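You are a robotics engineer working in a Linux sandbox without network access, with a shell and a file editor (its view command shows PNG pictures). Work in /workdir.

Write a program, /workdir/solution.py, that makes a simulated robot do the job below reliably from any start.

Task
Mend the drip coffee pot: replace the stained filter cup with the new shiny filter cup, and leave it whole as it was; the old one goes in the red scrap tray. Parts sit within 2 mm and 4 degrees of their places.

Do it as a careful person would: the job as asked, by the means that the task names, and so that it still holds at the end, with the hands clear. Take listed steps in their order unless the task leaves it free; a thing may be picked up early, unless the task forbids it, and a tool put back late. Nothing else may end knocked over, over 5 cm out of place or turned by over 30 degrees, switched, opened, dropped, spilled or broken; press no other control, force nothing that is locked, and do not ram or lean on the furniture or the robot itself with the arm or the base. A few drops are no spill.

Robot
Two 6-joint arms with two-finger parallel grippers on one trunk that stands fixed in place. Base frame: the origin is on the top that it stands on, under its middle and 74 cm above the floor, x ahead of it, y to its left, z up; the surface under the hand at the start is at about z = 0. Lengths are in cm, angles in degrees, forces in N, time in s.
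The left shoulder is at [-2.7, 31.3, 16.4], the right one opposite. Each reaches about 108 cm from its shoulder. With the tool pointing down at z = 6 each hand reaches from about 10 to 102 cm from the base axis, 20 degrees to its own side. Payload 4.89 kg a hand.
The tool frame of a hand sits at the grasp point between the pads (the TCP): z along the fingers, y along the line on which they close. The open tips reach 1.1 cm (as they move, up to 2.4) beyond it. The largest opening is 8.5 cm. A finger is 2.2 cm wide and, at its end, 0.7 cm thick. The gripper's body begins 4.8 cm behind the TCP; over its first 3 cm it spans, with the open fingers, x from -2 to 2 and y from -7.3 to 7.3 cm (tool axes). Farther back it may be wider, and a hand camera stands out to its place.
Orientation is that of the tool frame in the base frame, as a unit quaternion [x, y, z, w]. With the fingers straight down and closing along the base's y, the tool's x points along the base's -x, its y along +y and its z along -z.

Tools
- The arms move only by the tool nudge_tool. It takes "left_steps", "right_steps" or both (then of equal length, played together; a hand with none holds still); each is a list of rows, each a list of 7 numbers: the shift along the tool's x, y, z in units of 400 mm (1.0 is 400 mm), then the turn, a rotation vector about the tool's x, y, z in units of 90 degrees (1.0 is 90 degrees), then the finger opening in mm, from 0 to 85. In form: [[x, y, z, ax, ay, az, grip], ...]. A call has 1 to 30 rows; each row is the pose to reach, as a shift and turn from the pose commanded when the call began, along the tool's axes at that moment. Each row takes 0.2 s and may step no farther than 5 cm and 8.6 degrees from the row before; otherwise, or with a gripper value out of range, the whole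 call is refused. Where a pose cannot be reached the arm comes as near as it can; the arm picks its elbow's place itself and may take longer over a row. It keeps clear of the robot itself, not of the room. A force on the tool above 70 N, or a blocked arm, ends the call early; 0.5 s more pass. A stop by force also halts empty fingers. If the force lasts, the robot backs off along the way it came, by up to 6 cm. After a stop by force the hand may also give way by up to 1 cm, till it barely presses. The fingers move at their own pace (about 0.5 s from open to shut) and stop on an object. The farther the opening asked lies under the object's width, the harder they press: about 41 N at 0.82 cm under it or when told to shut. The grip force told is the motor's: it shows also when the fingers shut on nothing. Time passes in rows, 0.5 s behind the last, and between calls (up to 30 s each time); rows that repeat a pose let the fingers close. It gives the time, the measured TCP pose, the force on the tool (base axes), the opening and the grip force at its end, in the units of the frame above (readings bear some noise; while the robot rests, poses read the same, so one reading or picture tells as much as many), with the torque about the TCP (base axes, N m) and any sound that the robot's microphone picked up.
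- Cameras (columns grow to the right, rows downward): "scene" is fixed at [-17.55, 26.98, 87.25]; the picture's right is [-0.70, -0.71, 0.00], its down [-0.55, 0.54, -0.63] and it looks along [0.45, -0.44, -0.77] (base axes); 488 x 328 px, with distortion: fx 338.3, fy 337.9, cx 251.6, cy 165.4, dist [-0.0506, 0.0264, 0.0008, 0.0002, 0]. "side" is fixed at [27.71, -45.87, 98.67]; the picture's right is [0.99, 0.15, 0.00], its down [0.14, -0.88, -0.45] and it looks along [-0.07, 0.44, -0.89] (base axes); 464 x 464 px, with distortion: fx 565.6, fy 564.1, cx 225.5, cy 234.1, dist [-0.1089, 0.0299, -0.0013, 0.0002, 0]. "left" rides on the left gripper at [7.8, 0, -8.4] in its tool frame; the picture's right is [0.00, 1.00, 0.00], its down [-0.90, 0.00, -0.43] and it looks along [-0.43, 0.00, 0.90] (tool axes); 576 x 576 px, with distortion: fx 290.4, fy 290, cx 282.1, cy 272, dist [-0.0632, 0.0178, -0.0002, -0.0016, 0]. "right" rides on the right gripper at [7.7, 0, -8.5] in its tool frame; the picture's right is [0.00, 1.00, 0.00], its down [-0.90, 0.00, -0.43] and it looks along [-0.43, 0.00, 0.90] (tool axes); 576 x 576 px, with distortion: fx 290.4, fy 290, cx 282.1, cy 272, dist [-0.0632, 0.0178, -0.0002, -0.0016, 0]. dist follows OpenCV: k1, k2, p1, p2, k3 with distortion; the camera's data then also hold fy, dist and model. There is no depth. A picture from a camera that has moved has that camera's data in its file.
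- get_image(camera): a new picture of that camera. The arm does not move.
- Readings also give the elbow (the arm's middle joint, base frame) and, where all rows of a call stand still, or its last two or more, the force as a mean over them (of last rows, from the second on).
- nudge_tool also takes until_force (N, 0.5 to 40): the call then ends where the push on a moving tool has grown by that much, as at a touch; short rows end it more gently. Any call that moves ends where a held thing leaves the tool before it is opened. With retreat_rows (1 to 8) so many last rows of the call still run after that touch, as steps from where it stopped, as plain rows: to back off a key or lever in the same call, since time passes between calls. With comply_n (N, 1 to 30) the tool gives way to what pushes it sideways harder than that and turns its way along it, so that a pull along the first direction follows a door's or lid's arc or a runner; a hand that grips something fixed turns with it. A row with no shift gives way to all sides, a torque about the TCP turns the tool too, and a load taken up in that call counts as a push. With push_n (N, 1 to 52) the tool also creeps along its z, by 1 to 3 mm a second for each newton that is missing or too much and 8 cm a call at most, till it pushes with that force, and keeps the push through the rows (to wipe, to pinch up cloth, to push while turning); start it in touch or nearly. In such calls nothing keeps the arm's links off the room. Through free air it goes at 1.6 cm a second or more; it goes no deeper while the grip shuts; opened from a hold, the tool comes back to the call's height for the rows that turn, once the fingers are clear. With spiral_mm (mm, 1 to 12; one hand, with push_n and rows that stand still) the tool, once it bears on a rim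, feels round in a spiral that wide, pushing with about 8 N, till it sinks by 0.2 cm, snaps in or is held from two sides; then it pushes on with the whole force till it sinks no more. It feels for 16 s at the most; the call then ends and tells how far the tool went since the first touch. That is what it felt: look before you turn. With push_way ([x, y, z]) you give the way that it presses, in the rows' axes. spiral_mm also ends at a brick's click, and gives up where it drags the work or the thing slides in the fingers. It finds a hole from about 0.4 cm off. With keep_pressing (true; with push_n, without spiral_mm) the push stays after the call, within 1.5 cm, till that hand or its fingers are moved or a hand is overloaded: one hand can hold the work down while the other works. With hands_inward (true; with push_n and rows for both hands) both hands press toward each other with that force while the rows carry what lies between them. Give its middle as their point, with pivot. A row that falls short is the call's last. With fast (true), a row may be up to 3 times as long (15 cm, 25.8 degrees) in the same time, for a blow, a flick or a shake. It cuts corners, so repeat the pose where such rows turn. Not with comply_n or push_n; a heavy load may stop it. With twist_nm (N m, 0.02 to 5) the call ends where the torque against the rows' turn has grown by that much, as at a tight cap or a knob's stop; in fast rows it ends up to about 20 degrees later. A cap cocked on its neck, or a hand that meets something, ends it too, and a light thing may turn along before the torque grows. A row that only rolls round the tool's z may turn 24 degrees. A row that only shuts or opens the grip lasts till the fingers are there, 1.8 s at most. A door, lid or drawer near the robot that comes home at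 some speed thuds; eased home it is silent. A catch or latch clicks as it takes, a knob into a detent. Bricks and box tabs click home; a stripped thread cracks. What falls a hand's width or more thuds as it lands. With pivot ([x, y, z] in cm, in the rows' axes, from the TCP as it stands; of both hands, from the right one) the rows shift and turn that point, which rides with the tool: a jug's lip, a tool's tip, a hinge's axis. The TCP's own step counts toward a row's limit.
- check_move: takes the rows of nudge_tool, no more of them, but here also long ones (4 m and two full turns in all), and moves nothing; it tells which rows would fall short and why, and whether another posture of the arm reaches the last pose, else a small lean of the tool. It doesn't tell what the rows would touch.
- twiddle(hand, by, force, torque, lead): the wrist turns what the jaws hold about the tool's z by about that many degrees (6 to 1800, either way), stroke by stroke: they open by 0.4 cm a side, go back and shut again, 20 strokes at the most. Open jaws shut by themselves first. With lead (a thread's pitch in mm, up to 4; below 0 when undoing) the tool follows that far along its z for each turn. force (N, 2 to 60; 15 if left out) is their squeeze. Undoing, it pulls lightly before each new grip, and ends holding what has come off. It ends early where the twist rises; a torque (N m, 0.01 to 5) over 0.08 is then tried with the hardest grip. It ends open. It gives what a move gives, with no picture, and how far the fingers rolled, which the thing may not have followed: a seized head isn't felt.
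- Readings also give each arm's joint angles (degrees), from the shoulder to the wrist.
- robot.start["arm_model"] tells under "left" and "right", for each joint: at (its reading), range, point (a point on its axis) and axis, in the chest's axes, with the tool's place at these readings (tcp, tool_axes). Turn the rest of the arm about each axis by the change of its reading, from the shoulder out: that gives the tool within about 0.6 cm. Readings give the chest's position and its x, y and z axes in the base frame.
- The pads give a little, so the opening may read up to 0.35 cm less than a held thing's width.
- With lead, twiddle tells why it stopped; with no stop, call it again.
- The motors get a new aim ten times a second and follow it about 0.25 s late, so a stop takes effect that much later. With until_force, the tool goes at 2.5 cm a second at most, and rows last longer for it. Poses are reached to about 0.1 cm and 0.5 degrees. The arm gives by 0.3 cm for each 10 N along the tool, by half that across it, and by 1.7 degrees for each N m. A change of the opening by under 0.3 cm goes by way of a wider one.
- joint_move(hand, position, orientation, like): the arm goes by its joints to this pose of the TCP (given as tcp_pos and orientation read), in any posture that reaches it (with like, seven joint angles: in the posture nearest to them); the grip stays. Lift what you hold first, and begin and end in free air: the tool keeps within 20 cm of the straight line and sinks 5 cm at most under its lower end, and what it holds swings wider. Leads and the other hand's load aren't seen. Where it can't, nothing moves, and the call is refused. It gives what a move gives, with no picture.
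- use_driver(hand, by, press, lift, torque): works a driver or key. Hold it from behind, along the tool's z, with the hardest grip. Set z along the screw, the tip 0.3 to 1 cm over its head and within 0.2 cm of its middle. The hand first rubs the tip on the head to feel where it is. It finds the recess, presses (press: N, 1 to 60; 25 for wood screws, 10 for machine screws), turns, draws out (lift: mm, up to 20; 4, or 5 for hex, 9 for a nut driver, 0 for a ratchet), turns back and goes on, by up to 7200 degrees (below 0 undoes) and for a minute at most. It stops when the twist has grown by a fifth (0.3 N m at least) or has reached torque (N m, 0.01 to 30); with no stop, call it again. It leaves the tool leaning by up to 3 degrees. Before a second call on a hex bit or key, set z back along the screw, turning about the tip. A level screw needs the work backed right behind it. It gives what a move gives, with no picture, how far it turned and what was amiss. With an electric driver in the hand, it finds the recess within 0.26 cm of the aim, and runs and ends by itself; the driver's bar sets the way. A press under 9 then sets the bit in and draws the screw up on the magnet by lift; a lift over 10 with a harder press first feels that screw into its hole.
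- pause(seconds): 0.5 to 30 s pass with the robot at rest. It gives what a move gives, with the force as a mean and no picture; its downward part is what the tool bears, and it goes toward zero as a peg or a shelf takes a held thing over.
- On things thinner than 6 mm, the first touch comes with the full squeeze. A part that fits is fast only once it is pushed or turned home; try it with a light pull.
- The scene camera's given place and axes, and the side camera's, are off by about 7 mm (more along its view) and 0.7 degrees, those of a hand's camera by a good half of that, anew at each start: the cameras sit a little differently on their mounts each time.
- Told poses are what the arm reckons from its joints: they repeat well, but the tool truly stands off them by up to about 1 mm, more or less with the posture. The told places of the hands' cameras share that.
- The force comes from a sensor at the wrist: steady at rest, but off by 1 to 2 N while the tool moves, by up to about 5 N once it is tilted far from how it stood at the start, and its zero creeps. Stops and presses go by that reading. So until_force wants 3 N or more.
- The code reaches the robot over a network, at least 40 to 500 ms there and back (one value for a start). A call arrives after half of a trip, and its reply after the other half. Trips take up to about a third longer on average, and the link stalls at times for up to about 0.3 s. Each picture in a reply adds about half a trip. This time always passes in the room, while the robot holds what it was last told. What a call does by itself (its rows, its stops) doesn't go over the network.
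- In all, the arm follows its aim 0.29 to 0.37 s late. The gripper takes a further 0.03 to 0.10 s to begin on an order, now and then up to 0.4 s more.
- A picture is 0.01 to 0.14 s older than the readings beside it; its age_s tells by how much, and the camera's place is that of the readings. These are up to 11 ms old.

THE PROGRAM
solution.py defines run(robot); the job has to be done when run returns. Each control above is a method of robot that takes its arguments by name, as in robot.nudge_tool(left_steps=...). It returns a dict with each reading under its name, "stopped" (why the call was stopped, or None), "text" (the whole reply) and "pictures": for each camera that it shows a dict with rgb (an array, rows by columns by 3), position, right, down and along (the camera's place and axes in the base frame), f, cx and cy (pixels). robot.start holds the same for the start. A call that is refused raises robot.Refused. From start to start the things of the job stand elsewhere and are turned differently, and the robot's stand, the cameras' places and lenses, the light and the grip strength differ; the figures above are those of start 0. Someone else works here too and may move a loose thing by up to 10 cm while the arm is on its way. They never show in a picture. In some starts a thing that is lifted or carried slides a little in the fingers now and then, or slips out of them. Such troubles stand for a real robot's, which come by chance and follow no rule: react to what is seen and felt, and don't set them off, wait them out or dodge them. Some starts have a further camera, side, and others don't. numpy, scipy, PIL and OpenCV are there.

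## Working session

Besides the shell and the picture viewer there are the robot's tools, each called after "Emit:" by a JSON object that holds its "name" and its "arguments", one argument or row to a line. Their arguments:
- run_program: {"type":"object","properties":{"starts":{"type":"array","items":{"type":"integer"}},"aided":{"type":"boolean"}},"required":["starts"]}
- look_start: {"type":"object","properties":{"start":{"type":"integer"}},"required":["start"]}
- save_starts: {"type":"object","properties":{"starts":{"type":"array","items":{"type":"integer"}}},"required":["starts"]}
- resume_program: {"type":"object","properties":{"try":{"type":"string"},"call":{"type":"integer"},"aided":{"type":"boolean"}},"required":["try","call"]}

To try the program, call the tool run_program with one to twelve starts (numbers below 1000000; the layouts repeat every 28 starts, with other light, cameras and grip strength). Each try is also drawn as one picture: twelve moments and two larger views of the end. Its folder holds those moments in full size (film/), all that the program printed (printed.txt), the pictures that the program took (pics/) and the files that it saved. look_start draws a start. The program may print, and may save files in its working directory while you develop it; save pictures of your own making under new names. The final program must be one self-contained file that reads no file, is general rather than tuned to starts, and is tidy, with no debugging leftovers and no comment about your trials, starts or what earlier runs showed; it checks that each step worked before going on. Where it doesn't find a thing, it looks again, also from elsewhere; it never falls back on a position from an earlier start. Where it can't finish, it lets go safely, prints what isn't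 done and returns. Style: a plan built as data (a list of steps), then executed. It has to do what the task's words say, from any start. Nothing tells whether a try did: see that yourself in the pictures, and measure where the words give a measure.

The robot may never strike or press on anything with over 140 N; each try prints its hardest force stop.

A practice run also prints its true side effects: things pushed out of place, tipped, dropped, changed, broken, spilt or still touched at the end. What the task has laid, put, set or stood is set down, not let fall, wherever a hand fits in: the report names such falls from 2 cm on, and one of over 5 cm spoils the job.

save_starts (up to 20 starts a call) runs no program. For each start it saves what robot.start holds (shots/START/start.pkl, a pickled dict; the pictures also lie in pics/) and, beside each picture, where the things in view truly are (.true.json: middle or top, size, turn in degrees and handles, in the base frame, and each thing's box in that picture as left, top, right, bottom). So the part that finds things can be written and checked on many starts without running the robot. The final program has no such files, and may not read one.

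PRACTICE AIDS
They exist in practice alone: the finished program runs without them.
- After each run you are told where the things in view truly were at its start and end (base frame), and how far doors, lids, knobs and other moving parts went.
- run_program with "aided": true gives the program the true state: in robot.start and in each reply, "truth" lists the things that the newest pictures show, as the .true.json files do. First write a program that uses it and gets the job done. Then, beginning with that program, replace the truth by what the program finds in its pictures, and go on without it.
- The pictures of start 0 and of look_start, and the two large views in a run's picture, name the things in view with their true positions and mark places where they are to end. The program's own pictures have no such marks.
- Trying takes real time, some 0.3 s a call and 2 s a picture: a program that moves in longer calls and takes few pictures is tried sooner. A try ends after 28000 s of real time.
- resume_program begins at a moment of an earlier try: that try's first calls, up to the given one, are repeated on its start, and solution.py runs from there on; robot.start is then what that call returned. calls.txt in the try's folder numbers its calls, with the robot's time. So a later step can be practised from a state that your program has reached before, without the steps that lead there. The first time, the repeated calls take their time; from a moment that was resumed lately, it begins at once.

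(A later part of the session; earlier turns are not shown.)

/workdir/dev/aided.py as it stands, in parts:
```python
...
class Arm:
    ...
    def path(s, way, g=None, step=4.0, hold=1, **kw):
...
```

Emit:
{"name": "run_program", "arguments": {
  "starts": [8,22,17,5],
  "aided": true
}}

```text
start 8: the program ran to its end; ended at 78 s after 49 calls; force stops 0; side effects: none; picture: runs/008_start8/film.png
truly, at the start (base frame, cm): drip pot middle [39.3, -3.4, 4.2], turned 90.0 degrees; shiny filter cup middle [36.3, 8.9, 4.2], turned 0.0 degrees; drip pot lid middle [39.3, -3.5, 14.5], turned 90.0 degrees; stained filter cup middle [39.3, -3.5, 9.4], turned 90.0 degrees; scrap top [38.9, -34.6, 0.4], turned 74.0 degrees; red scrap tray middle [38.9, -34.6, 1.4], turned 74.0 degrees; drip coffee pot leaflet middle [17.4, -3.8, 13.3], turned 85.0 degrees; coffee board middle [39.3, -3.5, 0.4], turned 90.0 degrees; bag clip jaw middle [13.4, -50.0, 0.9], turned to -0.0 degrees (shut 0.0, open 110.0); bag clip middle [13.3, -49.5, 0.6], turned 10.0 degrees
truly, at the end (base frame, cm): drip pot middle [39.3, -3.4, 4.2], turned 90.0 degrees; shiny filter cup middle [36.3, 8.9, 4.2], turned 0.0 degrees; coffee press disc middle [39.3, -3.5, 8.9], turned 90.0 degrees; water spreader dish middle [63.6, -16.6, 1.3], turned 101.0 degrees; drip pot lid middle [35.3, -15.9, 3.1], turned 90.0 degrees; stained filter cup middle [39.3, -3.5, 9.4], turned 90.0 degrees; scrap top [38.9, -34.6, 0.4], turned 74.0 degrees; coffee board middle [39.3, -3.5, 0.4], turned 90.0 degrees; drip coffee pot leaflet middle [18.3, -2.8, 13.3], turned 86.0 degrees; red scrap tray middle [38.9, -34.6, 1.4], turned 74.0 degrees
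truly, parts that move: bag clip jaw turns from 0 (shut) to 110 (open) degrees: -0 at the start, -0 to -0 on the way, -0 at the end
t 1 yaw 90.0 ['heard: thud']
move right t=43.7 [ 35.3 -16.    7.8] err [ 0.05  0.   -0.06] 0.3 F [0.1 0.4 0.3] op 1.78 27.4 j1 21.5 HELD drip pot lid [-0.02 -0.02 -3.24] tilt 0 yaw 90.0 
move right t=45.4 [ 35.3 -16.    7.8] err [0.   0.01 0.05] 0.5 F [-0.2 -0.3 -0.4] op 1.78 26.4 j1 21.8 HELD drip pot lid [-0.02 -0.03 -3.15] tilt 0 yaw 90.0 
STOPPED stopped in row 9 (right hand): the force on the tool changed by as much as was asked; the commanded pose now lies on the row's line, as far along as t
move right t=48.0 [ 35.3 -16.    5.7] err [-0.02  0.01  0.5 ] 0.4 F [-0.4 -0.6 -0.1] op 1.78 26.6 j1 21.5 HELD drip pot lid [ 0.    0.07 -3.1 ] tilt 0 yaw 90.0 
SEAT lid -0.1
move right t=50.0 [ 35.3 -16.    6.2] err [0. 0. 0.] 0.3 F [ 0.   0.  -0.1] op 4.03 0.2 j1 21.5 HELD drip pot lid [ 0.    0.07 -3.1 ] tilt 0 yaw 90.0 
move right t=51.9 [ 35.3 -16.   11.3] err [-0.01  0.01  0.05] 0.5 F [-0.4  0.  -0.3] op 4.03 0.1 j1 21.7  
move right t=55.9 [ 71.4 -16.6  19.9] err [ 0.03  0.08 -0.05] 0.2 F [-0.9  0.4 -0.3] op 8.5 0.1 j1 10.3  
move right t=58.0 [ 63.6 -16.6  19.4] err [-0.03  0.    0.04] 0.2 F [-0.1  0.4  0.6] op 5.04 0.0 j1 11.5  
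move right t=59.8 [ 63.6 -16.6  19.4] err [-0.02  0.    0.03] 0.2 F [-0.4  0.4  0.6] op 2.62 0.0 j1 11.5  
move right t=62.8 [ 63.6 -16.6  15.4] err [ 0.06 -0.02 -0.02] 0.2 F [-0.2  0.5  1.4] op 2.62 0.1 j1 11.5  
move right t=64.3 [ 63.6 -16.6  15.4] err [-0.01  0.06 -0.06] 0.7 F [-0.3  0.2  0.9] op 0.0 19.5 j1 11.7  
move right t=66.7 [ 63.6 -16.6  17.4] err [ 0.   -0.05  0.05] 0.4 F [-0.2  0.2 -0.2] op 0.0 19.9 j1 11.5 HELD water spreader dish [  0.     0.05 -16.15] tilt 0 yaw 101.0 
move right t=68.0 [ 63.6 -16.6  18.3] err [ 0.01 -0.01 -0.02] 0.2 F [-1.2  0.2  0.4] op 0.0 20.6 j1 11.4 HELD water spreader dish [-1.000e-02  1.000e-02 -1.698e+01] tilt 0 yaw 101.0 
LOST
move right t=70.0 [ 63.6 -16.6  24. ] err [-0.05 -0.02  0.01] 0.2 F [-1.   0.5 -0.4] op 8.5 0.1 j1 11.4  
move right t=73.0 [42.3 -3.5 30. ] err [0.05 0.04 0.04] 0.2 F [-0.3 -0.4 -0.3] op 8.5 0.0 j1 32.0  
move right t=77.0 [42.3 -3.5 30. ] err [ 0.04 -0.01  0.  ] 0.2 F [-0.7  0.8 -0.1] op 8.5 0.1 j1 32.0  
drip pot [39.3, -3.4, 4.2] 0
shiny filter cup [36.3, 8.9, 4.2] 0
drip pot lid [35.3, -15.9, 3.1] 0
stained filter cup [39.3, -3.5, 9.4] 0
red scrap tray [38.9, -34.6, 1.4] 0
drip coffee pot leaflet [18.3, -2.8, 13.3] 0
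coffee board [39.3, -3.5, 0.4] 0
bag clip [13.3, -49.5, 0.6] 0
coffee press disc [39.3, -3.5, 8.9] 0
water spreader dish [63.6, -16.6, 1.3] 0

start 22: the program crashed; ended at 2 s after 2 calls; force stops 0; side effects: none; picture: runs/008_start22/film.png
truly, at the start (base frame, cm): drip pot middle [15.7, -11.6, 4.2], turned -90.0 degrees; shiny filter cup middle [18.7, -23.9, 4.2], turned 180.0 degrees; drip pot lid middle [15.7, -11.5, 14.5], turned -90.0 degrees; stained filter cup middle [15.7, -11.5, 9.4], turned -90.0 degrees; scrap top [16.5, 18.0, 0.4], turned -126.0 degrees; drip coffee pot leaflet middle [37.8, -17.3, 13.3], turned -98.0 degrees; dial middle [70.0, -14.0, 20.8], turned to 0.0 degrees (shut 0.0, open 355.0); kitchen timer middle [70.0, -14.0, 17.7], turned 0.0 degrees; kitchen scale middle [73.0, -40.0, 16.9], turned 0.0 degrees; coffee board middle [15.7, -11.5, 0.4], turned -90.0 degrees
truly, at the end (base frame, cm): drip pot middle [15.7, -11.6, 4.2], turned -90.0 degrees; shiny filter cup middle [18.7, -23.9, 4.2], turned 180.0 degrees; drip pot lid middle [15.7, -11.5, 14.5], turned -90.0 degrees; stained filter cup middle [15.7, -11.5, 9.4], turned -90.0 degrees; scrap top [16.5, 18.0, 0.4], turned -126.0 degrees; drip coffee pot leaflet middle [37.8, -17.3, 13.3], turned -98.0 degrees; kitchen scale middle [73.0, -40.0, 16.9], turned 0.0 degrees
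truly, parts that move: dial turns from 0 (shut) to 355 (open) degrees: 0 at the start, 0 to 0 on the way, 0 at the end
move left t=1.8 [32  0 42] err [ 0.04 -0.01 -0.02] 0.2 F [ 0.1 -0.4  0.3] op 8.53 0.0 j1 42.5  
Traceback (most recent call last):
  File "solution.py", line 52, in run
    pot,tray=xy('drip pot lid'),xy('red scrap tray')
                                ~~^^^^^^^^^^^^^^^^^^
  File "solution.py", line 46, in xy
    def xy(n): return np.array(TRUE[n]['centre'][:2]+[0.])
                               ~~~~^^^
KeyError: 'red scrap tray'

start 17: the program ran to its end; ended at 222 s after 176 calls; force stops 0; side effects: wj pot lid on the floor; pressed on bench with the arm or base; picture: runs/008_start17/film.png
truly, at the start (base frame, cm): drip pot middle [38.6, -3.3, 4.2], turned 91.0 degrees; shiny filter cup middle [35.3, 8.9, 4.2], turned 1.0 degrees; drip pot lid middle [38.6, -3.4, 14.5], turned 91.0 degrees; stained filter cup middle [38.6, -3.4, 9.4], turned 91.0 degrees; scrap top [33.5, -32.6, 0.4], turned 114.0 degrees; drip coffee pot leaflet middle [17.1, 3.8, 13.3], turned 91.0 degrees; red scrap tray middle [33.5, -32.6, 1.4], turned 114.0 degrees
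truly, at the end (base frame, cm): drip pot middle [38.6, -3.3, 4.2], turned 91.0 degrees; shiny filter cup middle [38.6, -3.4, 9.4], turned 91.0 degrees; water spreader dish middle [38.6, -3.4, 12.9], turned 91.0 degrees; drip pot lid middle [57.0, 48.6, -71.9], turned -91.0 degrees; stained filter cup middle [33.5, -32.6, 3.8], turned 91.0 degrees; scrap top [33.5, -32.6, 0.4], turned 114.0 degrees; coffee board middle [38.6, -3.4, 0.4], turned 91.0 degrees; drip coffee pot leaflet middle [17.2, 3.8, 13.3], turned 90.0 degrees; red scrap tray middle [33.5, -32.6, 1.4], turned 114.0 degrees
truly, parts that move: bag clip jaw turns from 0 (shut) to 110 (open) degrees: -0 at the start, -0 to -0 on the way, -0 at the end
preader dish [-0.04 -0.04 -2.53] tilt 0 yaw 91.0 
SEAT dish 0.93
move right t=195.2 [38.7 -3.4 16.3] err [ 0.   -0.01  0.  ] 0.4 F [-0.5 -0.1  0.6] op 2.6 0.0 j1 34.1 HELD water spreader dish [-0.14 -0.03 -2.93] tilt 9 yaw 91.0 
move right t=196.6 [38.7 -3.4 20.4] err [-0.04 -0.04 -0.02] 0.5 F [ 0.  -0.2  0.4] op 2.65 0.1 j1 34.5  
move right t=199.1 [ 42.6 -15.9  17. ] err [-0.05 -0.04  0.02] 0.3 F [-0.2 -0.9  1.4] op 8.53 0.1 j1 18.2  
move right t=200.9 [ 34.8 -15.9  10.3] err [-0.04  0.05  0.02] 0.3 F [0.1 0.3 0.6] op 5.04 0.1 j1 22.2  
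move right t=202.1 [ 34.8 -15.9  10.3] err [0.04 0.01 0.03] 0.5 F [-0.5 -0.7  1.2] op 4.03 0.1 j1 21.9  
move right t=204.7 [ 34.8 -15.9   6.3] err [ 0.   -0.01  0.01] 0.3 F [-0.3  0.1  1.4] op 4.03 0.0 j1 22.1  
move right t=206.0 [ 34.8 -15.9   6.3] err [-0.01 -0.01  0.03] 0.3 F [-0.2 -0.3  1.7] op 1.81 44.3 j1 22.1  
move right t=207.6 [ 34.8 -15.9   8.3] err [-0.03  0.   -0.07] 0.4 F [0.8 0.3 0.3] op 1.81 44.2 j1 22.1 HELD drip pot lid [ 0.03  0.   -3.23] tilt 0 yaw 91.0 
move right t=209.5 [ 34.8 -15.9  20. ] err [ 0.   -0.04  0.01] 0.5 F [-0.2 -0.3  0.7] op 1.81 44.7 j1 21.8 HELD drip pot lid [ 0.   -0.06 -3.31] tilt 0 yaw 91.0 
move right t=211.6 [46.4 -3.4 20. ] err [-0.01  0.07  0.  ] 0.3 F [ 0.1 -1.5  0. ] op 1.81 45.0 j1 29.9 HELD drip pot lid [ 0.11 -0.07 -3.31] tilt 0 yaw 91.0 
move right t=213.6 [38.5 -3.3 20.7] err [ 0.01 -0.05  0.02] 0.4 F [ 0.6 -0.5  0. ] op 1.81 44.9 j1 34.5 HELD drip pot lid [ 0.   -0.02 -3.22] tilt 1 yaw 91.0 
move right t=214.6 [38.6 -3.4 20.7] err [0.05 0.04 0.  ] 0.3 F [ 0.4 -0.4  0. ] op 1.81 44.4 j1 34.5 HELD drip pot lid [ 0.05 -0.06 -3.3 ] tilt 1 yaw 91.0 
STOPPED stopped in row 4 (right hand): the force on the tool changed by as much as was asked; the commanded pose now lies on the row's line, as far along as t
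move right t=215.9 [38.6 -3.4 17.1] err [0.03 0.07 3.25] 0.3 F [0.6 0.3 0.8] op 1.81 44.3 j1 34.6 HELD drip pot lid [-0.03  0.01 -3.25] tilt 3 yaw 92.0 
SEAT lid 2.65
move right t=217.3 [38.6 -3.3 20.4] err [-0.04 -0.07  0.01] 0.5 F [-0.6 -0.1  0.5] op 3.99 0.0 j1 34.4 HELD drip pot lid [ 41.41  -7.02 -39.86] tilt 73 yaw 66.0 ['heard: thud']
move right t=218.6 [38.6 -3.3 22.7] err [ 0.    0.02 -0.02] 0.4 F [ 0.4 -0.1  0.2] op 3.99 0.1 j1 34.6  ['heard: thud, thud']
move right t=220.3 [38.6 -3.4 22. ] err [0.02 0.04 0.02] 0.2 F [-0.1 -0.5  0.9] op 8.53 0.1 j1 34.5  
move right t=221.7 [46.4 -3.4 22. ] err [ 0.   -0.1  -0.02] 0.2 F [-0.5 -0.2  0.9] op 8.53 0.1 j1 29.8

start 5: the program crashed; ended at 58 s after 34 calls; force stops 0; side effects: none; picture: runs/008_start5/film.png
truly, at the start (base frame, cm): drip pot middle [25.7, -11.6, 4.2], turned -90.0 degrees; shiny filter cup middle [28.7, -23.9, 4.2], turned -180.0 degrees; drip pot lid middle [25.7, -11.5, 14.5], turned -90.0 degrees; stained filter cup middle [25.7, -11.5, 9.4], turned -90.0 degrees; scrap top [29.4, 15.3, 0.4], turned -74.0 degrees; drip coffee pot leaflet middle [49.6, -10.2, 13.3], turned -90.0 degrees; dial middle [80.0, -14.0, 20.8], turned to 0.0 degrees (shut 0.0, open 355.0); kitchen timer middle [80.0, -14.0, 17.7], turned 0.0 degrees; kitchen scale middle [83.0, -40.0, 16.9], turned 0.0 degrees
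truly, at the end (base frame, cm): drip pot middle [25.7, -11.6, 4.2], turned -90.0 degrees; shiny filter cup middle [28.7, -23.9, 4.2], turned 180.0 degrees; coffee press disc middle [25.6, -11.5, 8.9], turned -90.0 degrees; drip pot lid middle [29.7, 0.9, 3.7], turned -90.0 degrees; stained filter cup middle [25.6, -11.5, 9.4], turned -90.0 degrees; scrap top [29.4, 15.3, 0.4], turned -74.0 degrees; drip coffee pot leaflet middle [49.6, -10.2, 13.3], turned -90.0 degrees; coffee board middle [25.7, -11.5, 0.4], turned -90.0 degrees; red scrap tray middle [29.4, 15.3, 1.4], turned -74.0 degrees
truly, parts that move: dial turns from 0 (shut) to 355 (open) degrees: 0 at the start, 0 to 0 on the way, 0 at the end; bag clip jaw turns from 0 (shut) to 110 (open) degrees: -0 at the start, -0 to -0 on the way, -0 at the end
0.3 F [ 0.2 -0.4  0.3] op 5.05 0.1 j1 56.2  
move left t=34.1 [ 25.7 -11.5  21.7] err [ 0.03 -0.01 -0.05] 0.3 F [ 0.1 -0.5  0.1] op 4.03 0.1 j1 56.2  
move left t=37.0 [ 25.7 -11.5  17.7] err [ 0.02 -0.01  0.04] 0.4 F [ 0.3 -0.7 -0.3] op 4.03 0.0 j1 56.2  
move left t=38.5 [ 25.7 -11.5  17.7] err [-0.07 -0.01  0.05] 0.4 F [ 1.3 -0.8  2.1] op 1.79 29.0 j1 56.2  
move left t=40.6 [ 25.7 -11.5  19.7] err [-0.02  0.02 -0.05] 0.4 F [-0.1 -0.9 -0.7] op 1.79 29.5 j1 56.3 HELD drip pot lid [ 0.02 -0.02 -3.35] tilt 0 yaw -90.0 
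move left t=41.9 [ 25.7 -11.5  20. ] err [ 0.03 -0.02 -0.01] 0.4 F [-0.2 -1.  -0.5] op 1.79 28.8 j1 56.1 HELD drip pot lid [-0.03  0.02 -3.29] tilt 0 yaw -89.0 
move left t=44.5 [37.5  1.  20. ] err [0.   0.02 0.01] 0.2 F [-0.4 -0.6 -0.5] op 1.79 29.4 j1 37.5 HELD drip pot lid [ 0.   -0.02 -3.3 ] tilt 0 yaw -90.0 
move left t=47.9 [29.7  1.   7.8] err [-0.02 -0.01  0.05] 0.5 F [-0.1 -0.6 -0.6] op 1.79 29.0 j1 43.5 HELD drip pot lid [ 0.02  0.09 -3.35] tilt 1 yaw -90.0 
move left t=49.4 [29.7  0.9  7.8] err [ 0.07 -0.    0.02] 0.4 F [ 0.1 -0.2 -0.4] op 1.79 29.1 j1 43.7 HELD drip pot lid [ 0.05 -0.01 -3.32] tilt 1 yaw -90.0 
STOPPED stopped in row 6 (left hand): the force on the tool changed by as much as was asked; the commanded pose now lies on the row's line, as far along as th
move left t=51.4 [29.7  0.9  5.7] err [0.02 0.01 1.25] 0.5 F [ 0.1 -0.3  0.4] op 1.79 28.9 j1 43.5 HELD drip pot lid [ 0.   -0.02 -3.35] tilt 0 yaw -90.0 
SEAT lid 0.65
move left t=53.3 [29.7  0.9  7. ] err [ 0.   -0.01  0.  ] 0.5 F [-0.1 -0.5  0. ] op 4.03 0.1 j1 43.6 HELD drip pot lid [ 0.   -0.01 -3.25] tilt 0 yaw -90.0 
move left t=55.0 [29.7  0.9 11.3] err [-0.02  0.01 -0.01] 0.2 F [-0.1 -0.8 -0.2] op 4.03 0.0 j1 43.6  
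move left t=57.7 [ 33.5 -11.6  19.9] err [-0.05  0.03  0.1 ] 0.1 F [ 0.  -0.7  0.4] op 8.51 0.1 j1 50.0  
Traceback (most recent call last):
  File "solution.py", line 107, in run
    if not(pick(k,PARTS[k][3]) and put(k,spots[k],0.8,1.5)): return fail()
           ~~~~^^^^^^^^^^^^^^^
  File "solution.py", line 75, in pick
    p=xy(n); h=max(z+4,16.5 if foot>2 else 0)
  File "solution.py", line 46, in xy
    def xy(n): return np.array(TRUE[n]['centre'][:2]+[0.])
                               ~~~~^^^
KeyError: 'water spreader dish'
```

```bash
cd /workdir; echo; head -22 runs/008_start8/printed.txt | cut -c1-190; echo; grep -n -E "HELD|SEAT|STOP|MOVED" runs/008_start17/printed.txt | cut -c1-175 | sed 's/move right//; s/STOPPED.*/STOPPED/' | head -90
```

```text
STOPPED stopped in row 6 (left hand): the arm was blocked (upper arm on something outside); the commanded pose is now the measured one
move left t=2.3 [32  0 42] err [2.242e+01 1.638e+01 1.000e-02] 0.3 F [-0.3 -0.4 -0.3] op 8.5 0.1 j1 13.8  
leaflet {'name': 'drip coffee pot leaflet', 'centre': [17.4, -3.8, 13.3], 'size': [42.0, 19.3, 26.5], 'yaw': 85.0, 'tilt': 0, 'foot_top_z': [0.0, 26.5]}
move left t=4.7 [66 22 45] err [ 0.   -0.01 -0.02] 0.3 F [ 0.  -0.5 -0.3] op 8.5 0.1 j1 6.3  
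move right t=6.2 [ 38.4 -27.9  38. ] err [-0.01 -0.03  0.03] 0.1 F [-0.6  0.5 -0.4] op 8.5 0.1 j1 1.1  
move right t=8.8 [42.3 -3.5 36. ] err [-0.02  0.02 -0.05] 0.3 F [-0.9  0.5  0.2] op 8.5 0.1 j1 32.0  
move right t=11.2 [39.3 -3.5 22. ] err [0.08 0.01 0.05] 0.1 F [0.1 0.  0.2] op 8.5 0.1 j1 33.8  
move right t=15.2 [39.3 -3.5 22. ] err [-0.05  0.01  0.01] 0.1 F [-0.6  0.5  0.6] op 8.5 0.2 j1 33.9  
move right t=21.5 [39.3 -3.5 22. ] err [-0.03  0.02 -0.01] 0.1 F [-0.6 -0.4  0.7] op 8.5 0.0 j1 33.9  
move right t=25.9 [47.1 -3.5 22.2] err [ 0.05 -0.02 -0.04] 0.3 F [-0.6 -0.1  1.2] op 8.5 0.1 j1 29.3  
move right t=28.1 [39.3 -3.5 21.7] err [-0.03  0.   -0.02] 0.4 F [-0.4  0.2  0.4] op 5.0 0.0 j1 33.9  
move right t=29.8 [39.3 -3.5 21.7] err [-0.02  0.   -0.02] 0.3 F [ 0.1 -0.1  0.8] op 3.99 0.1 j1 33.9  
move right t=32.6 [39.3 -3.5 17.7] err [ 0.03 -0.1   0.04] 0.3 F [-0.1 -0.7  0.6] op 3.99 0.0 j1 33.8  
move right t=34.1 [39.3 -3.5 17.7] err [-0.04  0.01 -0.05] 0.2 F [-0.9 -0.2 -0.1] op 1.78 26.8 j1 33.9  
move right t=36.5 [39.3 -3.5 19.7] err [0.   0.02 0.06] 0.2 F [0.  1.  0.3] op 1.78 26.8 j1 33.9 HELD drip pot lid [ 0.   -0.02 -3.16] tilt 0 yaw 90.0 
move right t=37.8 [39.3 -3.5 20. ] err [ 0.01 -0.01 -0.06] 0.3 F [ 0.2  0.1 -0.1] op 1.78 27.0 j1 33.9 HELD drip pot lid [-0.01  0.01 -3.24] tilt 0 yaw 90.0 
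move right t=40.4 [ 43.1 -16.   19.9] err [-0.03  0.02  0.1 ] 0.5 F [-1.3 -0.4 -0.3] op 1.78 26.8 j1 18.0 HELD drip pot lid [ 0.03 -0.02 -3.24] tilt 1 yaw 90.0 ['heard: thud']
move right t=43.7 [ 35.3 -16.    7.8] err [ 0.05  0.   -0.06] 0.3 F [0.1 0.4 0.3] op 1.78 27.4 j1 21.5 HELD drip pot lid [-0.02 -0.02 -3.24] tilt 0 yaw 90.0 
move right t=45.4 [ 35.3 -16.    7.8] err [0.   0.01 0.05] 0.5 F [-0.2 -0.3 -0.4] op 1.78 26.4 j1 21.8 HELD drip pot lid [-0.02 -0.03 -3.15] tilt 0 yaw 90.0 
STOPPED stopped in row 9 (right hand): the force on the tool changed by as much as was asked; the commanded pose now lies on the row's line, as far along as t
move right t=48.0 [ 35.3 -16.    5.7] err [-0.02  0.01  0.5 ] 0.4 F [-0.4 -0.6 -0.1] op 1.78 26.6 j1 21.5 HELD drip pot lid [ 0.    0.07 -3.1 ] tilt 0 yaw 90.0 
SEAT lid -0.1

1:STOPPED
15: t=32.4 [38.6 -3.4 19.7] err [ 0.05 -0.06  0.03] 0.2 F [ 0.5 -0.5  0.8] op 1.81 44.7 j1 34.3 HELD drip pot lid [ 0.05 -0.04 -3.23] tilt 0 yaw 91.0 
16: t=33.5 [38.6 -3.4 20. ] err [0.   0.09 0.01] 0.2 F [ 0.9 -1.   0. ] op 1.81 44.7 j1 34.5 HELD drip pot lid [ 0.    0.01 -3.21] tilt 0 yaw 91.0 
17: t=35.5 [ 42.6 -16.   20. ] err [-0.06 -0.03  0.  ] 0.3 F [ 0.2 -0.2  0.7] op 1.81 44.9 j1 18.1 HELD drip pot lid [ 0.04  0.   -3.21] tilt 0 yaw 91.0 
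18: t=38.2 [ 34.8 -16.    7.8] err [ 0.07 -0.    0.01] 0.2 F [ 0.2 -0.4  0.6] op 1.81 45.2 j1 21.9 HELD drip pot lid [ 0.05 -0.03 -3.21] tilt 0 yaw 91.0 
19: t=39.2 [ 34.8 -15.9   7.8] err [-0.01  0.02 -0.03] 0.2 F [ 0.9 -0.5  0.9] op 1.81 45.1 j1 22.1 HELD drip pot lid [ 0.04  0.02 -3.17] tilt 0 yaw 91.0 
20:STOPPED
21: t=41.5 [ 34.8 -15.9   5.7] err [0.   0.01 0.54] 0.3 F [ 0.2 -0.6  0.6] op 1.81 44.5 j1 21.8 HELD drip pot lid [ 0.03 -0.07 -3.14] tilt 0 yaw 91.0 
22:SEAT lid -0.06
23: t=42.9 [ 34.8 -15.9   6.2] err [-0.01  0.01  0.  ] 0.2 F [ 0.7 -0.3  0.9] op 3.99 0.1 j1 22.1 HELD drip pot lid [ 0.04  0.02 -3.14] tilt 0 yaw 91.0 
30: t=55.6 [38.6 -3.4 17.4] err [-0.03 -0.05 -0.07] 0.2 F [-0.3 -0.4 -0.1] op 1.28 44.8 j1 34.4 HELD water spreader dish [-0.07 -0.05 -2.53] tilt 0 yaw 91.0 
31: t=56.7 [38.6 -3.4 18.3] err [0.04 0.06 0.02] 0.2 F [0.1 0.1 0.8] op 1.28 45.0 j1 34.5 HELD water spreader dish [-0.04 -0.06 -2.52] tilt 0 yaw 91.0 
32: t=58.8 [ 50.6 -15.8  18.3] err [ 0.07 -0.04 -0.08] 0.2 F [ 0.5 -0.1  0.8] op 1.28 44.4 j1 15.4 HELD water spreader dish [-0.09 -0.03 -2.44] tilt 0 yaw 91.0 
33: t=61.6 [ 42.9 -15.8   6.1] err [-0.03  0.1   0.03] 0.4 F [-0.1 -1.   0.9] op 1.28 44.3 j1 18.1 HELD water spreader dish [-0.08  0.   -2.53] tilt 0 yaw 91.0 
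34: t=62.6 [ 42.9 -15.8   6.1] err [ 0.02 -0.02  0.  ] 0.2 F [ 0.4 -0.7  1. ] op 1.28 44.7 j1 18.1 HELD water spreader dish [-0.12 -0.05 -2.5 ] tilt 0 yaw 91.0 
35:STOPPED
36: t=64.9 [ 42.9 -15.8   4. ] err [ 0.   -0.    0.58] 0.2 F [0.4 0.2 2.5] op 1.28 45.0 j1 18.1 HELD water spreader dish [-0.1  -0.07 -2.48] tilt 0 yaw 91.0 
37:SEAT dish -0.02
38: t=66.2 [ 42.9 -15.8   4.6] err [0.   0.01 0.  ] 0.2 F [ 0.2 -0.3  2.1] op 2.65 0.1 j1 18.1 HELD water spreader dish [-0.1  -0.08 -2.48] tilt 0 yaw 91.0 
45: t=78.7 [38.6 -3.4 14.3] err [ 0.07 -0.01 -0.03] 0.3 F [-0.3 -0.3  0.2] op 1.41 44.8 j1 34.2 HELD coffee press disc [ 0.03  0.01 -3.47] tilt 0 yaw 91.0 
46: t=80.2 [38.6 -3.4 20.4] err [-0.04  0.   -0.01] 0.4 F [-0.2 -0.5 -0.4] op 1.41 44.8 j1 34.5 HELD coffee press disc [ 0.04  0.   -3.39] tilt 0 yaw 91.0 
47: t=82.3 [51.   9.2 20.4] err [-0.08  0.08 -0.03] 0.3 F [-0.4 -0.6  0.9] op 1.41 45.1 j1 37.5 HELD coffee press disc [ 0.1  -0.06 -3.46] tilt 0 yaw 91.0 
48: t=85.1 [43.1  9.2  8.2] err [ 0.01 -0.09  0.04] 0.4 F [ 0.5 -0.2  0.1] op 1.41 44.9 j1 41.7 HELD coffee press disc [ 0.01 -0.05 -3.44] tilt 0 yaw 92.0 
49: t=86.1 [43.2  9.2  8.2] err [-0.    0.05  0.02] 0.5 F [0.  0.3 0.7] op 1.41 44.5 j1 42.0 HELD coffee press disc [ 0.03 -0.08 -3.42] tilt 0 yaw 91.0 
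50:STOPPED
51: t=88.3 [43.2  9.2  6.1] err [-0.04  0.04  0.66] 0.3 F [ 0.7 -0.1  1.9] op 1.41 44.5 j1 41.8 HELD coffee press disc [ 0.07 -0.07 -3.46] tilt 0 yaw 91.0 
52:SEAT disc 0.06
53: t=89.7 [43.1  9.3  6.8] err [0. 0. 0.] 0.4 F [0.4 0.  1. ] op 2.44 0.1 j1 41.8 HELD coffee press disc [ 0.07 -0.07 -3.46] tilt 0 yaw 91.0 
60: t=103.1 [38.6 -3.4 13.5] err [ 0.01  0.02 -0.02] 0.4 F [ 0.4 -0.8  0.2] op 6.01 44.5 j1 34.4 HELD stained filter cup [-0.01 -0.02 -2.08] tilt 0 yaw 92.0 
61: t=104.6 [38.6 -3.4 20. ] err [-0.01  0.01  0.04] 0.4 F [ 0.8 -0.2  0. ] op 6.01 44.7 j1 34.5 HELD stained filter cup [ 0.01 -0.01 -2.14] tilt 0 yaw 91.0 
62: t=107.6 [ 41.3 -32.6  20. ] err [-0.01  0.02 -0.05] 0.5 F [ 0.5  0.2 -0.2] op 6.01 44.5 j1 -6.5 HELD stained filter cup [ 0.01 -0.02 -2.09] tilt 0 yaw 91.0 
63: t=110.4 [ 33.5 -32.6   9.4] err [-0.03  0.02  0.  ] 0.4 F [ 0.5 -0.5  0.5] op 6.01 44.9 j1 -8.6 HELD stained filter cup [ 0.04 -0.04 -2.1 ] tilt 0 yaw 92.0 
64: t=111.3 [ 33.5 -32.6   9.4] err [ 0.01  0.   -0.01] 0.3 F [ 0.4 -0.1  0.6] op 6.01 44.7 j1 -8.6 HELD stained filter cup [ 0.03 -0.04 -2.09] tilt 0 yaw 91.0 
65:STOPPED
66: t=115.3 [ 33.5 -32.6   5.3] err [ 0.04 -0.03  0.59] 0.6 F [ 0.6 -0.2  1.8] op 6.01 44.8 j1 -8.9 HELD stained filter cup [ 0.   -0.01 -2.09] tilt 0 yaw 91.0 
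67:SEAT old -0.01
68: t=116.6 [ 33.5 -32.6   5.9] err [0.01 0.01 0.  ] 0.4 F [ 0.8 -0.3  2.4] op 8.48 0.0 j1 -8.4 HELD stained filter cup [-0.01 -0.02 -2.09] tilt 0 yaw 91.0 
75: t=131.3 [35.3  8.9  8.3] err [-0.03  0.01 -0.03] 0.1 F [ 0.5 -0.9 -0.1] op 6.01 44.1 j1 46.9 HELD shiny filter cup [ 0.03  0.09 -2.07] tilt 0 yaw 1.0 
76: t=133.2 [35.3  8.9 20. ] err [-0.03 -0.05  0.04] 0.2 F [ 0.6 -0.5 -0.5] op 6.01 44.8 j1 46.9 HELD shiny filter cup [ 0.03  0.05 -2.14] tilt 0 yaw 1.0 
77: t=136.6 [46.4 -3.4 20. ] err [ 0.03 -0.04 -0.04] 0.3 F [ 0.  -0.7  0. ] op 6.01 44.6 j1 29.7 HELD shiny filter cup [-0.03 -0.06 -2.1 ] tilt 0 yaw 91.0 
78: t=139.0 [38.6 -3.3 14.1] err [-0.01 -0.03 -0.02] 0.4 F [ 0.2 -0.1  0.9] op 6.01 45.1 j1 34.5 HELD shiny filter cup [-0.12 -0.03 -2.08] tilt 0 yaw 92.0 
79: t=140.0 [38.7 -3.4 14.1] err [0.05 0.05 0.08] 0.3 F [ 0.   0.2 -0.4] op 6.01 44.5 j1 34.3 HELD shiny filter cup [-0.07 -0.08 -2.08] tilt 0 yaw 91.0 
80:STOPPED
81: t=143.3 [38.7 -3.4 10.9] err [0.   0.   0.63] 0.3 F [-0.9 -1.   1.1] op 6.01 44.8 j1 34.5 HELD shiny filter cup [-0.02 -0.03 -2.13] tilt 0 yaw 91.0 
82:SEAT new 0.03
83: t=144.7 [38.7 -3.4 11.5] err [ 0.    0.01 -0.01] 0.4 F [ 0.1 -0.2  1.5] op 8.48 0.0 j1 34.5 HELD shiny filter cup [-0.12 -0.04 -2.12] tilt 0 yaw 91.0 
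90: t=157.3 [43.2  9.2  8.7] err [-0.01 -0.03  0.01] 0.4 F [-0.2 -0.4 -0.2] op 1.41 45.2 j1 41.6 HELD coffee press disc [-0.09 -0.07 -3.31] tilt 1 yaw 91.0 
91: t=159.2 [43.2  9.2 20.4] err [ 0.05  0.04 -0.01] 0.4 F [-0.5 -0.8 -0.1] op 1.41 44.8 j1 41.7 HELD coffee press disc [-0.05 -0.04 -3.39] tilt 1 yaw 91.0 
92: t=161.2 [46.4 -3.4 20.4] err [0.08 0.05 0.02] 0.4 F [0.  0.1 1. ] op 1.41 44.6 j1 29.9 HELD coffee press disc [-0.08 -0.05 -3.41] tilt 0 yaw 91.0 
93: t=163.1 [38.7 -3.4 19.6] err [-0.05 -0.04  0.  ] 0.2 F [-0.2 -0.4  0.8] op 1.41 45.0 j1 34.4 HELD coffee press disc [-0.03 -0.01 -3.3 ] tilt 0 yaw 91.0 
94: t=164.1 [38.6 -3.4 19.6] err [0.01 0.   0.01] 0.2 F [-0.4 -0.4  1. ] op 1.41 45.2 j1 34.4 HELD coffee press disc [-0.04 -0.01 -3.31] tilt 0 yaw 91.0 
95:STOPPED
96: t=171.0 [38.6 -3.4 11.7] err [0.02 0.08 0.55] 0.2 F [ 0.7 -0.5  1.4] op 1.41 44.8 j1 34.5 HELD coffee press disc [-0.05 -0.09 -3.35] tilt 0 yaw 91.0 
97:SEAT disc -0.05
98: t=172.4 [38.6 -3.3 12.2] err [0.   0.01 0.  ] 0.6 F [-0.5 -0.6  1.4] op 2.44 0.2 j1 34.6 HELD coffee press disc [-0.05 -0.1  -3.35] tilt 0 yaw 91.0 
105: t=184.9 [ 42.8 -15.9   6.6] err [-0.02  0.04 -0.09] 0.1 F [-0.2 -0.9  0.1] op 1.28 44.8 j1 18.1 HELD water spreader dish [ 0.02 -0.04 -2.51] tilt 0 yaw 91.0 
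106: t=186.7 [ 42.8 -15.9  18.3] err [-0.11 -0.02  0.01] 0.5 F [-0.9 -0.3  0.2] op 1.28 45.0 j1 18.3 HELD water spreader dish [ 0.01 -0.08 -2.51] tilt 1 yaw 91.0 
107: t=188.7 [46.5 -3.4 18.3] err [-0.02 -0.03  0.06] 0.4 F [ 0.1 -0.2  0.9] op 1.28 45.8 j1 29.6 HELD water spreader dish [ 0.02  0.03 -2.57] tilt 0 yaw 91.0 
108: t=190.7 [38.7 -3.4 17.6] err [-0.02  0.05  0.02] 0.2 F [ 0.6 -0.3  0.9] op 1.28 44.6 j1 34.4 HELD water spreader dish [ 0.04 -0.02 -2.52] tilt 0 yaw 91.0 
109: t=191.7 [38.7 -3.4 17.6] err [ 0.01 -0.01  0.02] 0.2 F [ 0.1 -0.2  1.1] op 1.28 45.4 j1 34.4 HELD water spreader dish [ 0.03 -0.01 -2.52] tilt 0 yaw 91.0 
110:STOPPED
111: t=193.8 [38.7 -3.4 14.8] err [0.08 0.02 1.53] 0.2 F [-0.1 -0.1  1.7] op 1.28 44.5 j1 34.4 HELD water spreader dish [-0.04 -0.04 -2.53] tilt 0 yaw 91.0 
112:SEAT dish 0.93
113: t=195.2 [38.7 -3.4 16.3] err [ 0.   -0.01  0.  ] 0.4 F [-0.5 -0.1  0.6] op 2.6 0.0 j1 34.1 HELD water spreader dish [-0.14 -0.03 -2.93] tilt 9 yaw 91.0 
120: t=207.6 [ 34.8 -15.9   8.3] err [-0.03  0.   -0.07] 0.4 F [0.8 0.3 0.3] op 1.81 44.2 j1 22.1 HELD drip pot lid [ 0.03  0.   -3.23] tilt 0 yaw 91.0 
121: t=209.5 [ 34.8 -15.9  20. ] err [ 0.   -0.04  0.01] 0.5 F [-0.2 -0.3  0.7] op 1.81 44.7 j1 21.8 HELD drip pot lid [ 0.   -0.06 -3.31] tilt 0 yaw 91.0 
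122: t=211.6 [46.4 -3.4 20. ] err [-0.01  0.07  0.  ] 0.3 F [ 0.1 -1.5  0. ] op 1.81 45.0 j1 29.9 HELD drip pot lid [ 0.11 -0.07 -3.31] tilt 0 yaw 91.0 
123: t=213.6 [38.5 -3.3 20.7] err [ 0.01 -0.05  0.02] 0.4 F [ 0.6 -0.5  0. ] op 1.81 44.9 j1 34.5 HELD drip pot lid [ 0.   -0.02 -3.22] tilt 1 yaw 91.0 
124: t=214.6 [38.6 -3.4 20.7] err [0.05 0.04 0.  ] 0.3 F [ 0.4 -0.4  0. ] op 1.81 44.4 j1 34.5 HELD drip pot lid [ 0.05 -0.06 -3.3 ] tilt 1 yaw 91.0 
125:STOPPED
126: t=215.9 [38.6 -3.4 17.1] err [0.03 0.07 3.25] 0.3 F [0.6 0.3 0.8] op 1.81 44.3 j1 34.6 HELD drip pot lid [-0.03  0.01 -3.25] tilt 3 yaw 92.0 
127:SEAT lid 2.65
128: t=217.3 [38.6 -3.3 20.4] err [-0.04 -0.07  0.01] 0.5 F [-0.6 -0.1  0.5] op 3.99 0.0 j1 34.4 HELD drip pot lid [ 41.41  -7.02 -39.86] tilt 73 yaw 66.0 ['heard: t
```

```bash
cd /workdir; cat > dev/logs.py <<'E'
import pickle,glob,cv2,numpy as np,os
def load(run):
    run=run if run.startswith('/') else '/workdir/runs/'+run
    L=pickle.load(open(run+'/log.pkl','rb'))
    fs=[f for f in sorted(glob.glob(run+'/pics/*.png'),key=lambda f:int(os.path.basename(f).split('_')[0])) if not os.path.basename(f).startswith('000')]
    assert len(fs)==len(L),(len(fs),len(L))
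    for e,f in zip(L,fs): e['file']=f
    return L
def pic(e):
    c=dict(e['cam']); c['rgb']=cv2.imread(e['file'])[:,:,::-1].copy(); return c
def tile(ims,cols,out='/workdir/pics/t.png'):
    ims=list(ims)
    while len(ims)%cols: ims.append(np.zeros_like(ims[0]))
    cv2.imwrite(out,np.vstack([np.hstack(ims[i:i+cols]) for i in range(0,len(ims),cols)]))
def crop(e,box=(138,60,438,400),s=1.0,label=None):
    im=cv2.imread(e['file'])[box[1]:box[3],box[0]:box[2]]
    im=cv2.resize(im,None,fx=s,fy=s,interpolation=cv2.INTER_CUBIC if s>1 else cv2.INTER_AREA)
    cv2.putText(im,label or e['tag'],(3,14),0,0.5,(0,255,255),1); return im
E
python3 -c "
import sys; sys.path.insert(0,'dev')
from logs import *
ims=[]
for r in ('008_start8','008_start5'):
    ims+=[crop(e) for e in load(r) if e['tag'] in('hover_lid','grip_lid','lift_lid','carry_lid','above_lid','down_lid')]
ims+=[crop(e) for e in load('008_start17') if e['tag'].endswith('dish')][-7:-1]
tile(ims,6)"
```

```text
(no output)
```

View /workdir/pics/t.png

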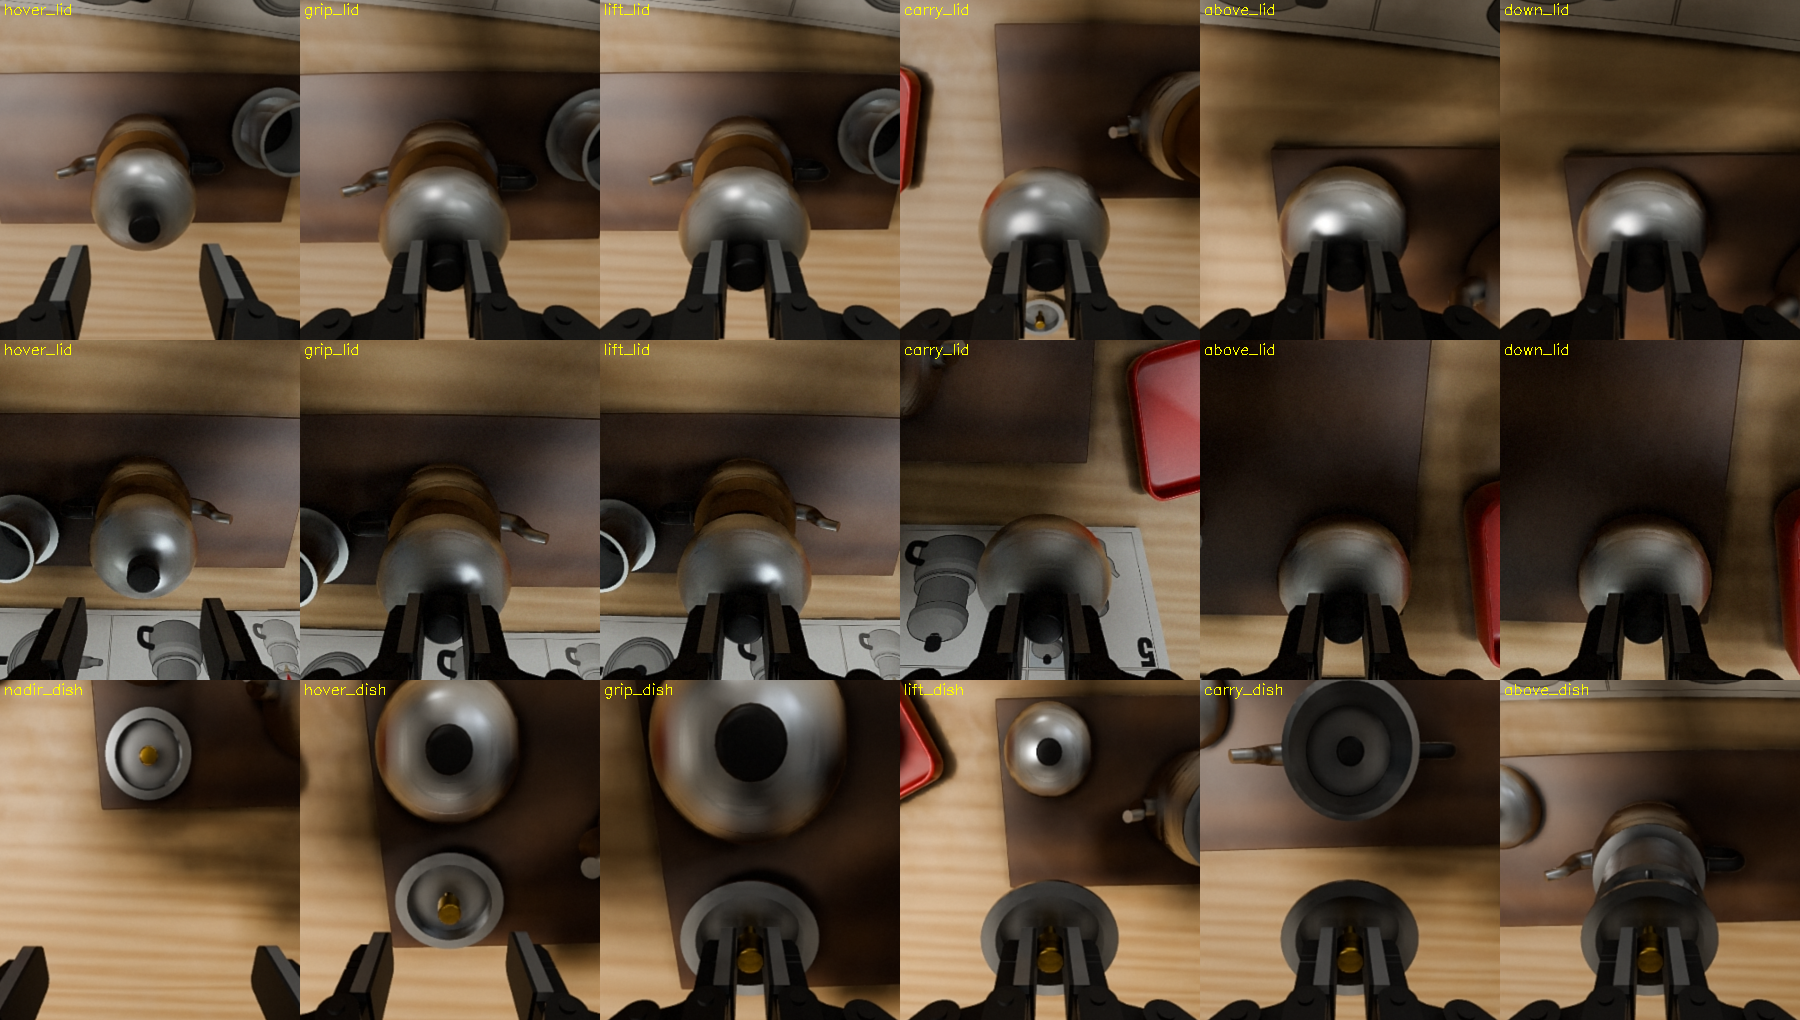

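```bash
cd /workdir; python3 -c "
import sys; sys.path.insert(0,'dev')
from logs import *
L=load('008_start17')
for e in L[-12:]:
    print(e['tag'],e['p'],[(t['name'][:9],t['centre'],t['tilt'],t['foot_top_z']) for t in e['truth'] if t['name'] in('water spreader dish','drip pot lid','shiny filter cup')])
ims=[crop(e,(180,60,400,380),1.36) for e in L[-10:]]
for r in ('008_start8','008_start5','008_start17'):
  for e in load(r)[:12]:
    print(r,e['tag'],e['p'],[(t['name'][:9],t['centre'],t['tilt']) for t in e['truth'] if t['name'] in('water spreader dish','drip pot lid','stained filter cup')]) if 'lid' in e['tag'] else 0
ims+=[crop(e,(180,60,400,380),1.36) for r in ('008_start17','008_start5') for e in load(r) if e['tag']=='lift_lid'][::2]
tile(ims,6)"
```

```text
carry_dish [46.48 -3.43 18.37] [('shiny fil', [38.7, -3.4, 9.4], 0, [6.0, 12.8]), ('water spr', [46.5, -3.4, 15.8], 0, [14.5, 17.1]), ('drip pot ', [34.8, -15.9, 3.1], 0, [0.8, 5.3])]
above_dish [38.66 -3.38 17.62] [('shiny fil', [38.7, -3.4, 9.4], 0, [6.0, 12.8]), ('water spr', [38.7, -3.4, 15.1], 0, [13.7, 16.4]), ('drip pot ', [34.8, -15.9, 3.1], 0, [0.8, 5.3])]
down_dish [38.74 -3.36 16.33] [('shiny fil', [38.7, -3.4, 9.4], 0, [6.0, 12.8]), ('water spr', [38.7, -3.4, 13.8], 0, [12.5, 15.1]), ('drip pot ', [34.8, -15.9, 3.1], 0, [0.8, 5.3])]
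nadir_lid [ 42.55 -15.94  17.02] [('shiny fil', [38.7, -3.4, 9.4], 0, [6.0, 12.8]), ('water spr', [38.6, -3.4, 13.4], 9, [11.4, 15.4]), ('drip pot ', [34.8, -15.9, 3.1], 0, [0.8, 5.3])]
hover_lid [ 34.76 -15.85  10.32] [('shiny fil', [38.7, -3.4, 9.4], 0, [6.0, 12.8]), ('water spr', [38.6, -3.4, 13.4], 9, [11.4, 15.4]), ('drip pot ', [34.8, -15.9, 3.1], 0, [0.8, 5.3])]
grip_lid [ 34.79 -15.91   6.33] [('shiny fil', [38.7, -3.4, 9.4], 0, [6.0, 12.8]), ('drip pot ', [34.8, -15.9, 3.1], 0, [0.8, 5.3])]
lift_lid [ 34.8  -15.94  20.01] [('shiny fil', [38.7, -3.4, 9.4], 0, [6.0, 12.8]), ('water spr', [38.6, -3.4, 13.4], 9, [11.4, 15.4]), ('drip pot ', [34.8, -16.0, 16.7], 0, [14.5, 19.0])]
carry_lid [46.39 -3.33 20.01] [('shiny fil', [38.7, -3.4, 9.4], 0, [6.0, 12.8]), ('water spr', [38.6, -3.4, 13.4], 9, [11.4, 15.4]), ('drip pot ', [46.5, -3.4, 16.7], 0, [14.5, 19.0])]
above_lid [38.5  -3.38 20.72] [('shiny fil', [37.0, -3.2, 10.9], 30, [5.7, 16.1]), ('water spr', [35.2, -2.8, 13.9], 30, [10.9, 16.9]), ('drip pot ', [38.5, -3.4, 17.5], 1, [15.2, 19.7])]
down_lid [38.63 -3.31 20.35] [('shiny fil', [37.0, -3.1, 10.9], 31, [5.7, 16.2]), ('water spr', [35.1, -2.8, 13.9], 31, [10.9, 16.9]), ('drip pot ', [38.6, -3.3, 17.1], 3, [14.7, 19.5])]
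end [38.62 -3.36 22.02] [('shiny fil', [38.6, -3.4, 9.4], 0, [6.0, 12.8]), ('water spr', [38.6, -3.4, 12.9], 0, [11.6, 14.2]), ('drip pot ', [57.0, 48.7, -71.9], 130, [-76.9, -66.9])]
end [46.4  -3.5  21.98] [('shiny fil', [38.6, -3.4, 9.4], 0, [6.0, 12.8]), ('water spr', [38.6, -3.4, 12.9], 0, [11.6, 14.2]), ('drip pot ', [57.0, 48.7, -71.9], 130, [-76.9, -67.0])]
008_start8 nadir_lid [47.15 -3.52 22.16] [('drip pot ', [39.3, -3.5, 14.5], 0), ('stained f', [39.3, -3.5, 9.4], 0)]
008_start8 hover_lid [39.27 -3.5  21.68] [('drip pot ', [39.3, -3.5, 14.5], 0), ('stained f', [39.3, -3.5, 9.4], 0)]
008_start8 grip_lid [39.26 -3.49 17.65] [('drip pot ', [39.3, -3.5, 14.4], 0), ('stained f', [39.3, -3.5, 9.4], 0)]
008_start8 lift_lid [39.31 -3.51 19.94] [('drip pot ', [39.3, -3.5, 16.7], 0), ('stained f', [39.3, -3.5, 9.4], 0)]
008_start8 carry_lid [ 43.07 -15.98  20.04] [('water spr', [63.6, -16.6, 1.3], 0), ('drip pot ', [43.1, -16.0, 16.8], 1), ('stained f', [39.3, -3.5, 9.4], 0)]
008_start8 above_lid [ 35.32 -15.98   7.74] [('drip pot ', [35.3, -16.0, 4.5], 0), ('stained f', [39.3, -3.5, 9.4], 0)]
008_start8 down_lid [ 35.3  -15.97   6.2 ] [('drip pot ', [35.3, -15.9, 3.1], 0), ('stained f', [39.3, -3.5, 9.4], 0)]
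008_start5 nadir_lid [ 33.5  -11.56  22.26] [('drip pot ', [25.7, -11.5, 14.5], 0), ('stained f', [25.7, -11.5, 9.4], 0)]
008_start5 hover_lid [ 25.72 -11.51  21.66] [('drip pot ', [25.7, -11.5, 14.5], 0), ('stained f', [25.7, -11.5, 9.4], 0)]
008_start5 grip_lid [ 25.63 -11.51  17.75] [('drip pot ', [25.6, -11.5, 14.4], 0), ('stained f', [25.6, -11.5, 9.4], 0)]
008_start5 lift_lid [ 25.73 -11.52  19.99] [('drip pot ', [25.7, -11.5, 16.7], 0), ('stained f', [25.6, -11.5, 9.4], 0)]
008_start5 carry_lid [37.5   1.02 20.  ] [('drip pot ', [37.5, 1.0, 16.7], 0), ('stained f', [25.6, -11.5, 9.4], 0)]
008_start5 above_lid [29.68  1.01  7.85] [('drip pot ', [29.7, 1.1, 4.6], 1), ('stained f', [25.6, -11.5, 9.4], 0)]
008_start5 down_lid [29.7   0.92  6.95] [('drip pot ', [29.7, 0.9, 3.6], 0), ('stained f', [25.6, -11.5, 9.4], 0)]
008_start17 nadir_lid [46.46 -3.41 22.25] [('drip pot ', [38.6, -3.4, 14.5], 0), ('stained f', [38.6, -3.4, 9.4], 0)]
008_start17 hover_lid [38.52 -3.42 21.71] [('drip pot ', [38.6, -3.4, 14.5], 0), ('stained f', [38.6, -3.4, 9.4], 0)]
008_start17 grip_lid [38.57 -3.41 17.69] [('drip pot ', [38.6, -3.4, 14.5], 0), ('stained f', [38.6, -3.4, 9.4], 0)]
008_start17 lift_lid [38.6  -3.31 20.01] [('water spr', [38.6, -3.4, 12.9], 0), ('drip pot ', [38.6, -3.3, 16.8], 0), ('stained f', [38.6, -3.4, 9.4], 0)]
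008_start17 carry_lid [ 42.56 -16.    20.01] [('water spr', [38.6, -3.4, 12.9], 0), ('drip pot ', [42.6, -16.0, 16.8], 0), ('stained f', [38.6, -3.4, 9.4], 0)]
008_start17 above_lid [ 34.85 -15.97   7.81] [('drip pot ', [34.9, -16.0, 4.6], 0), ('stained f', [38.6, -3.4, 9.4], 0)]
008_start17 down_lid [ 34.77 -15.93   6.24] [('drip pot ', [34.8, -16.0, 3.1], 0), ('stained f', [38.6, -3.4, 9.4], 0)]
```

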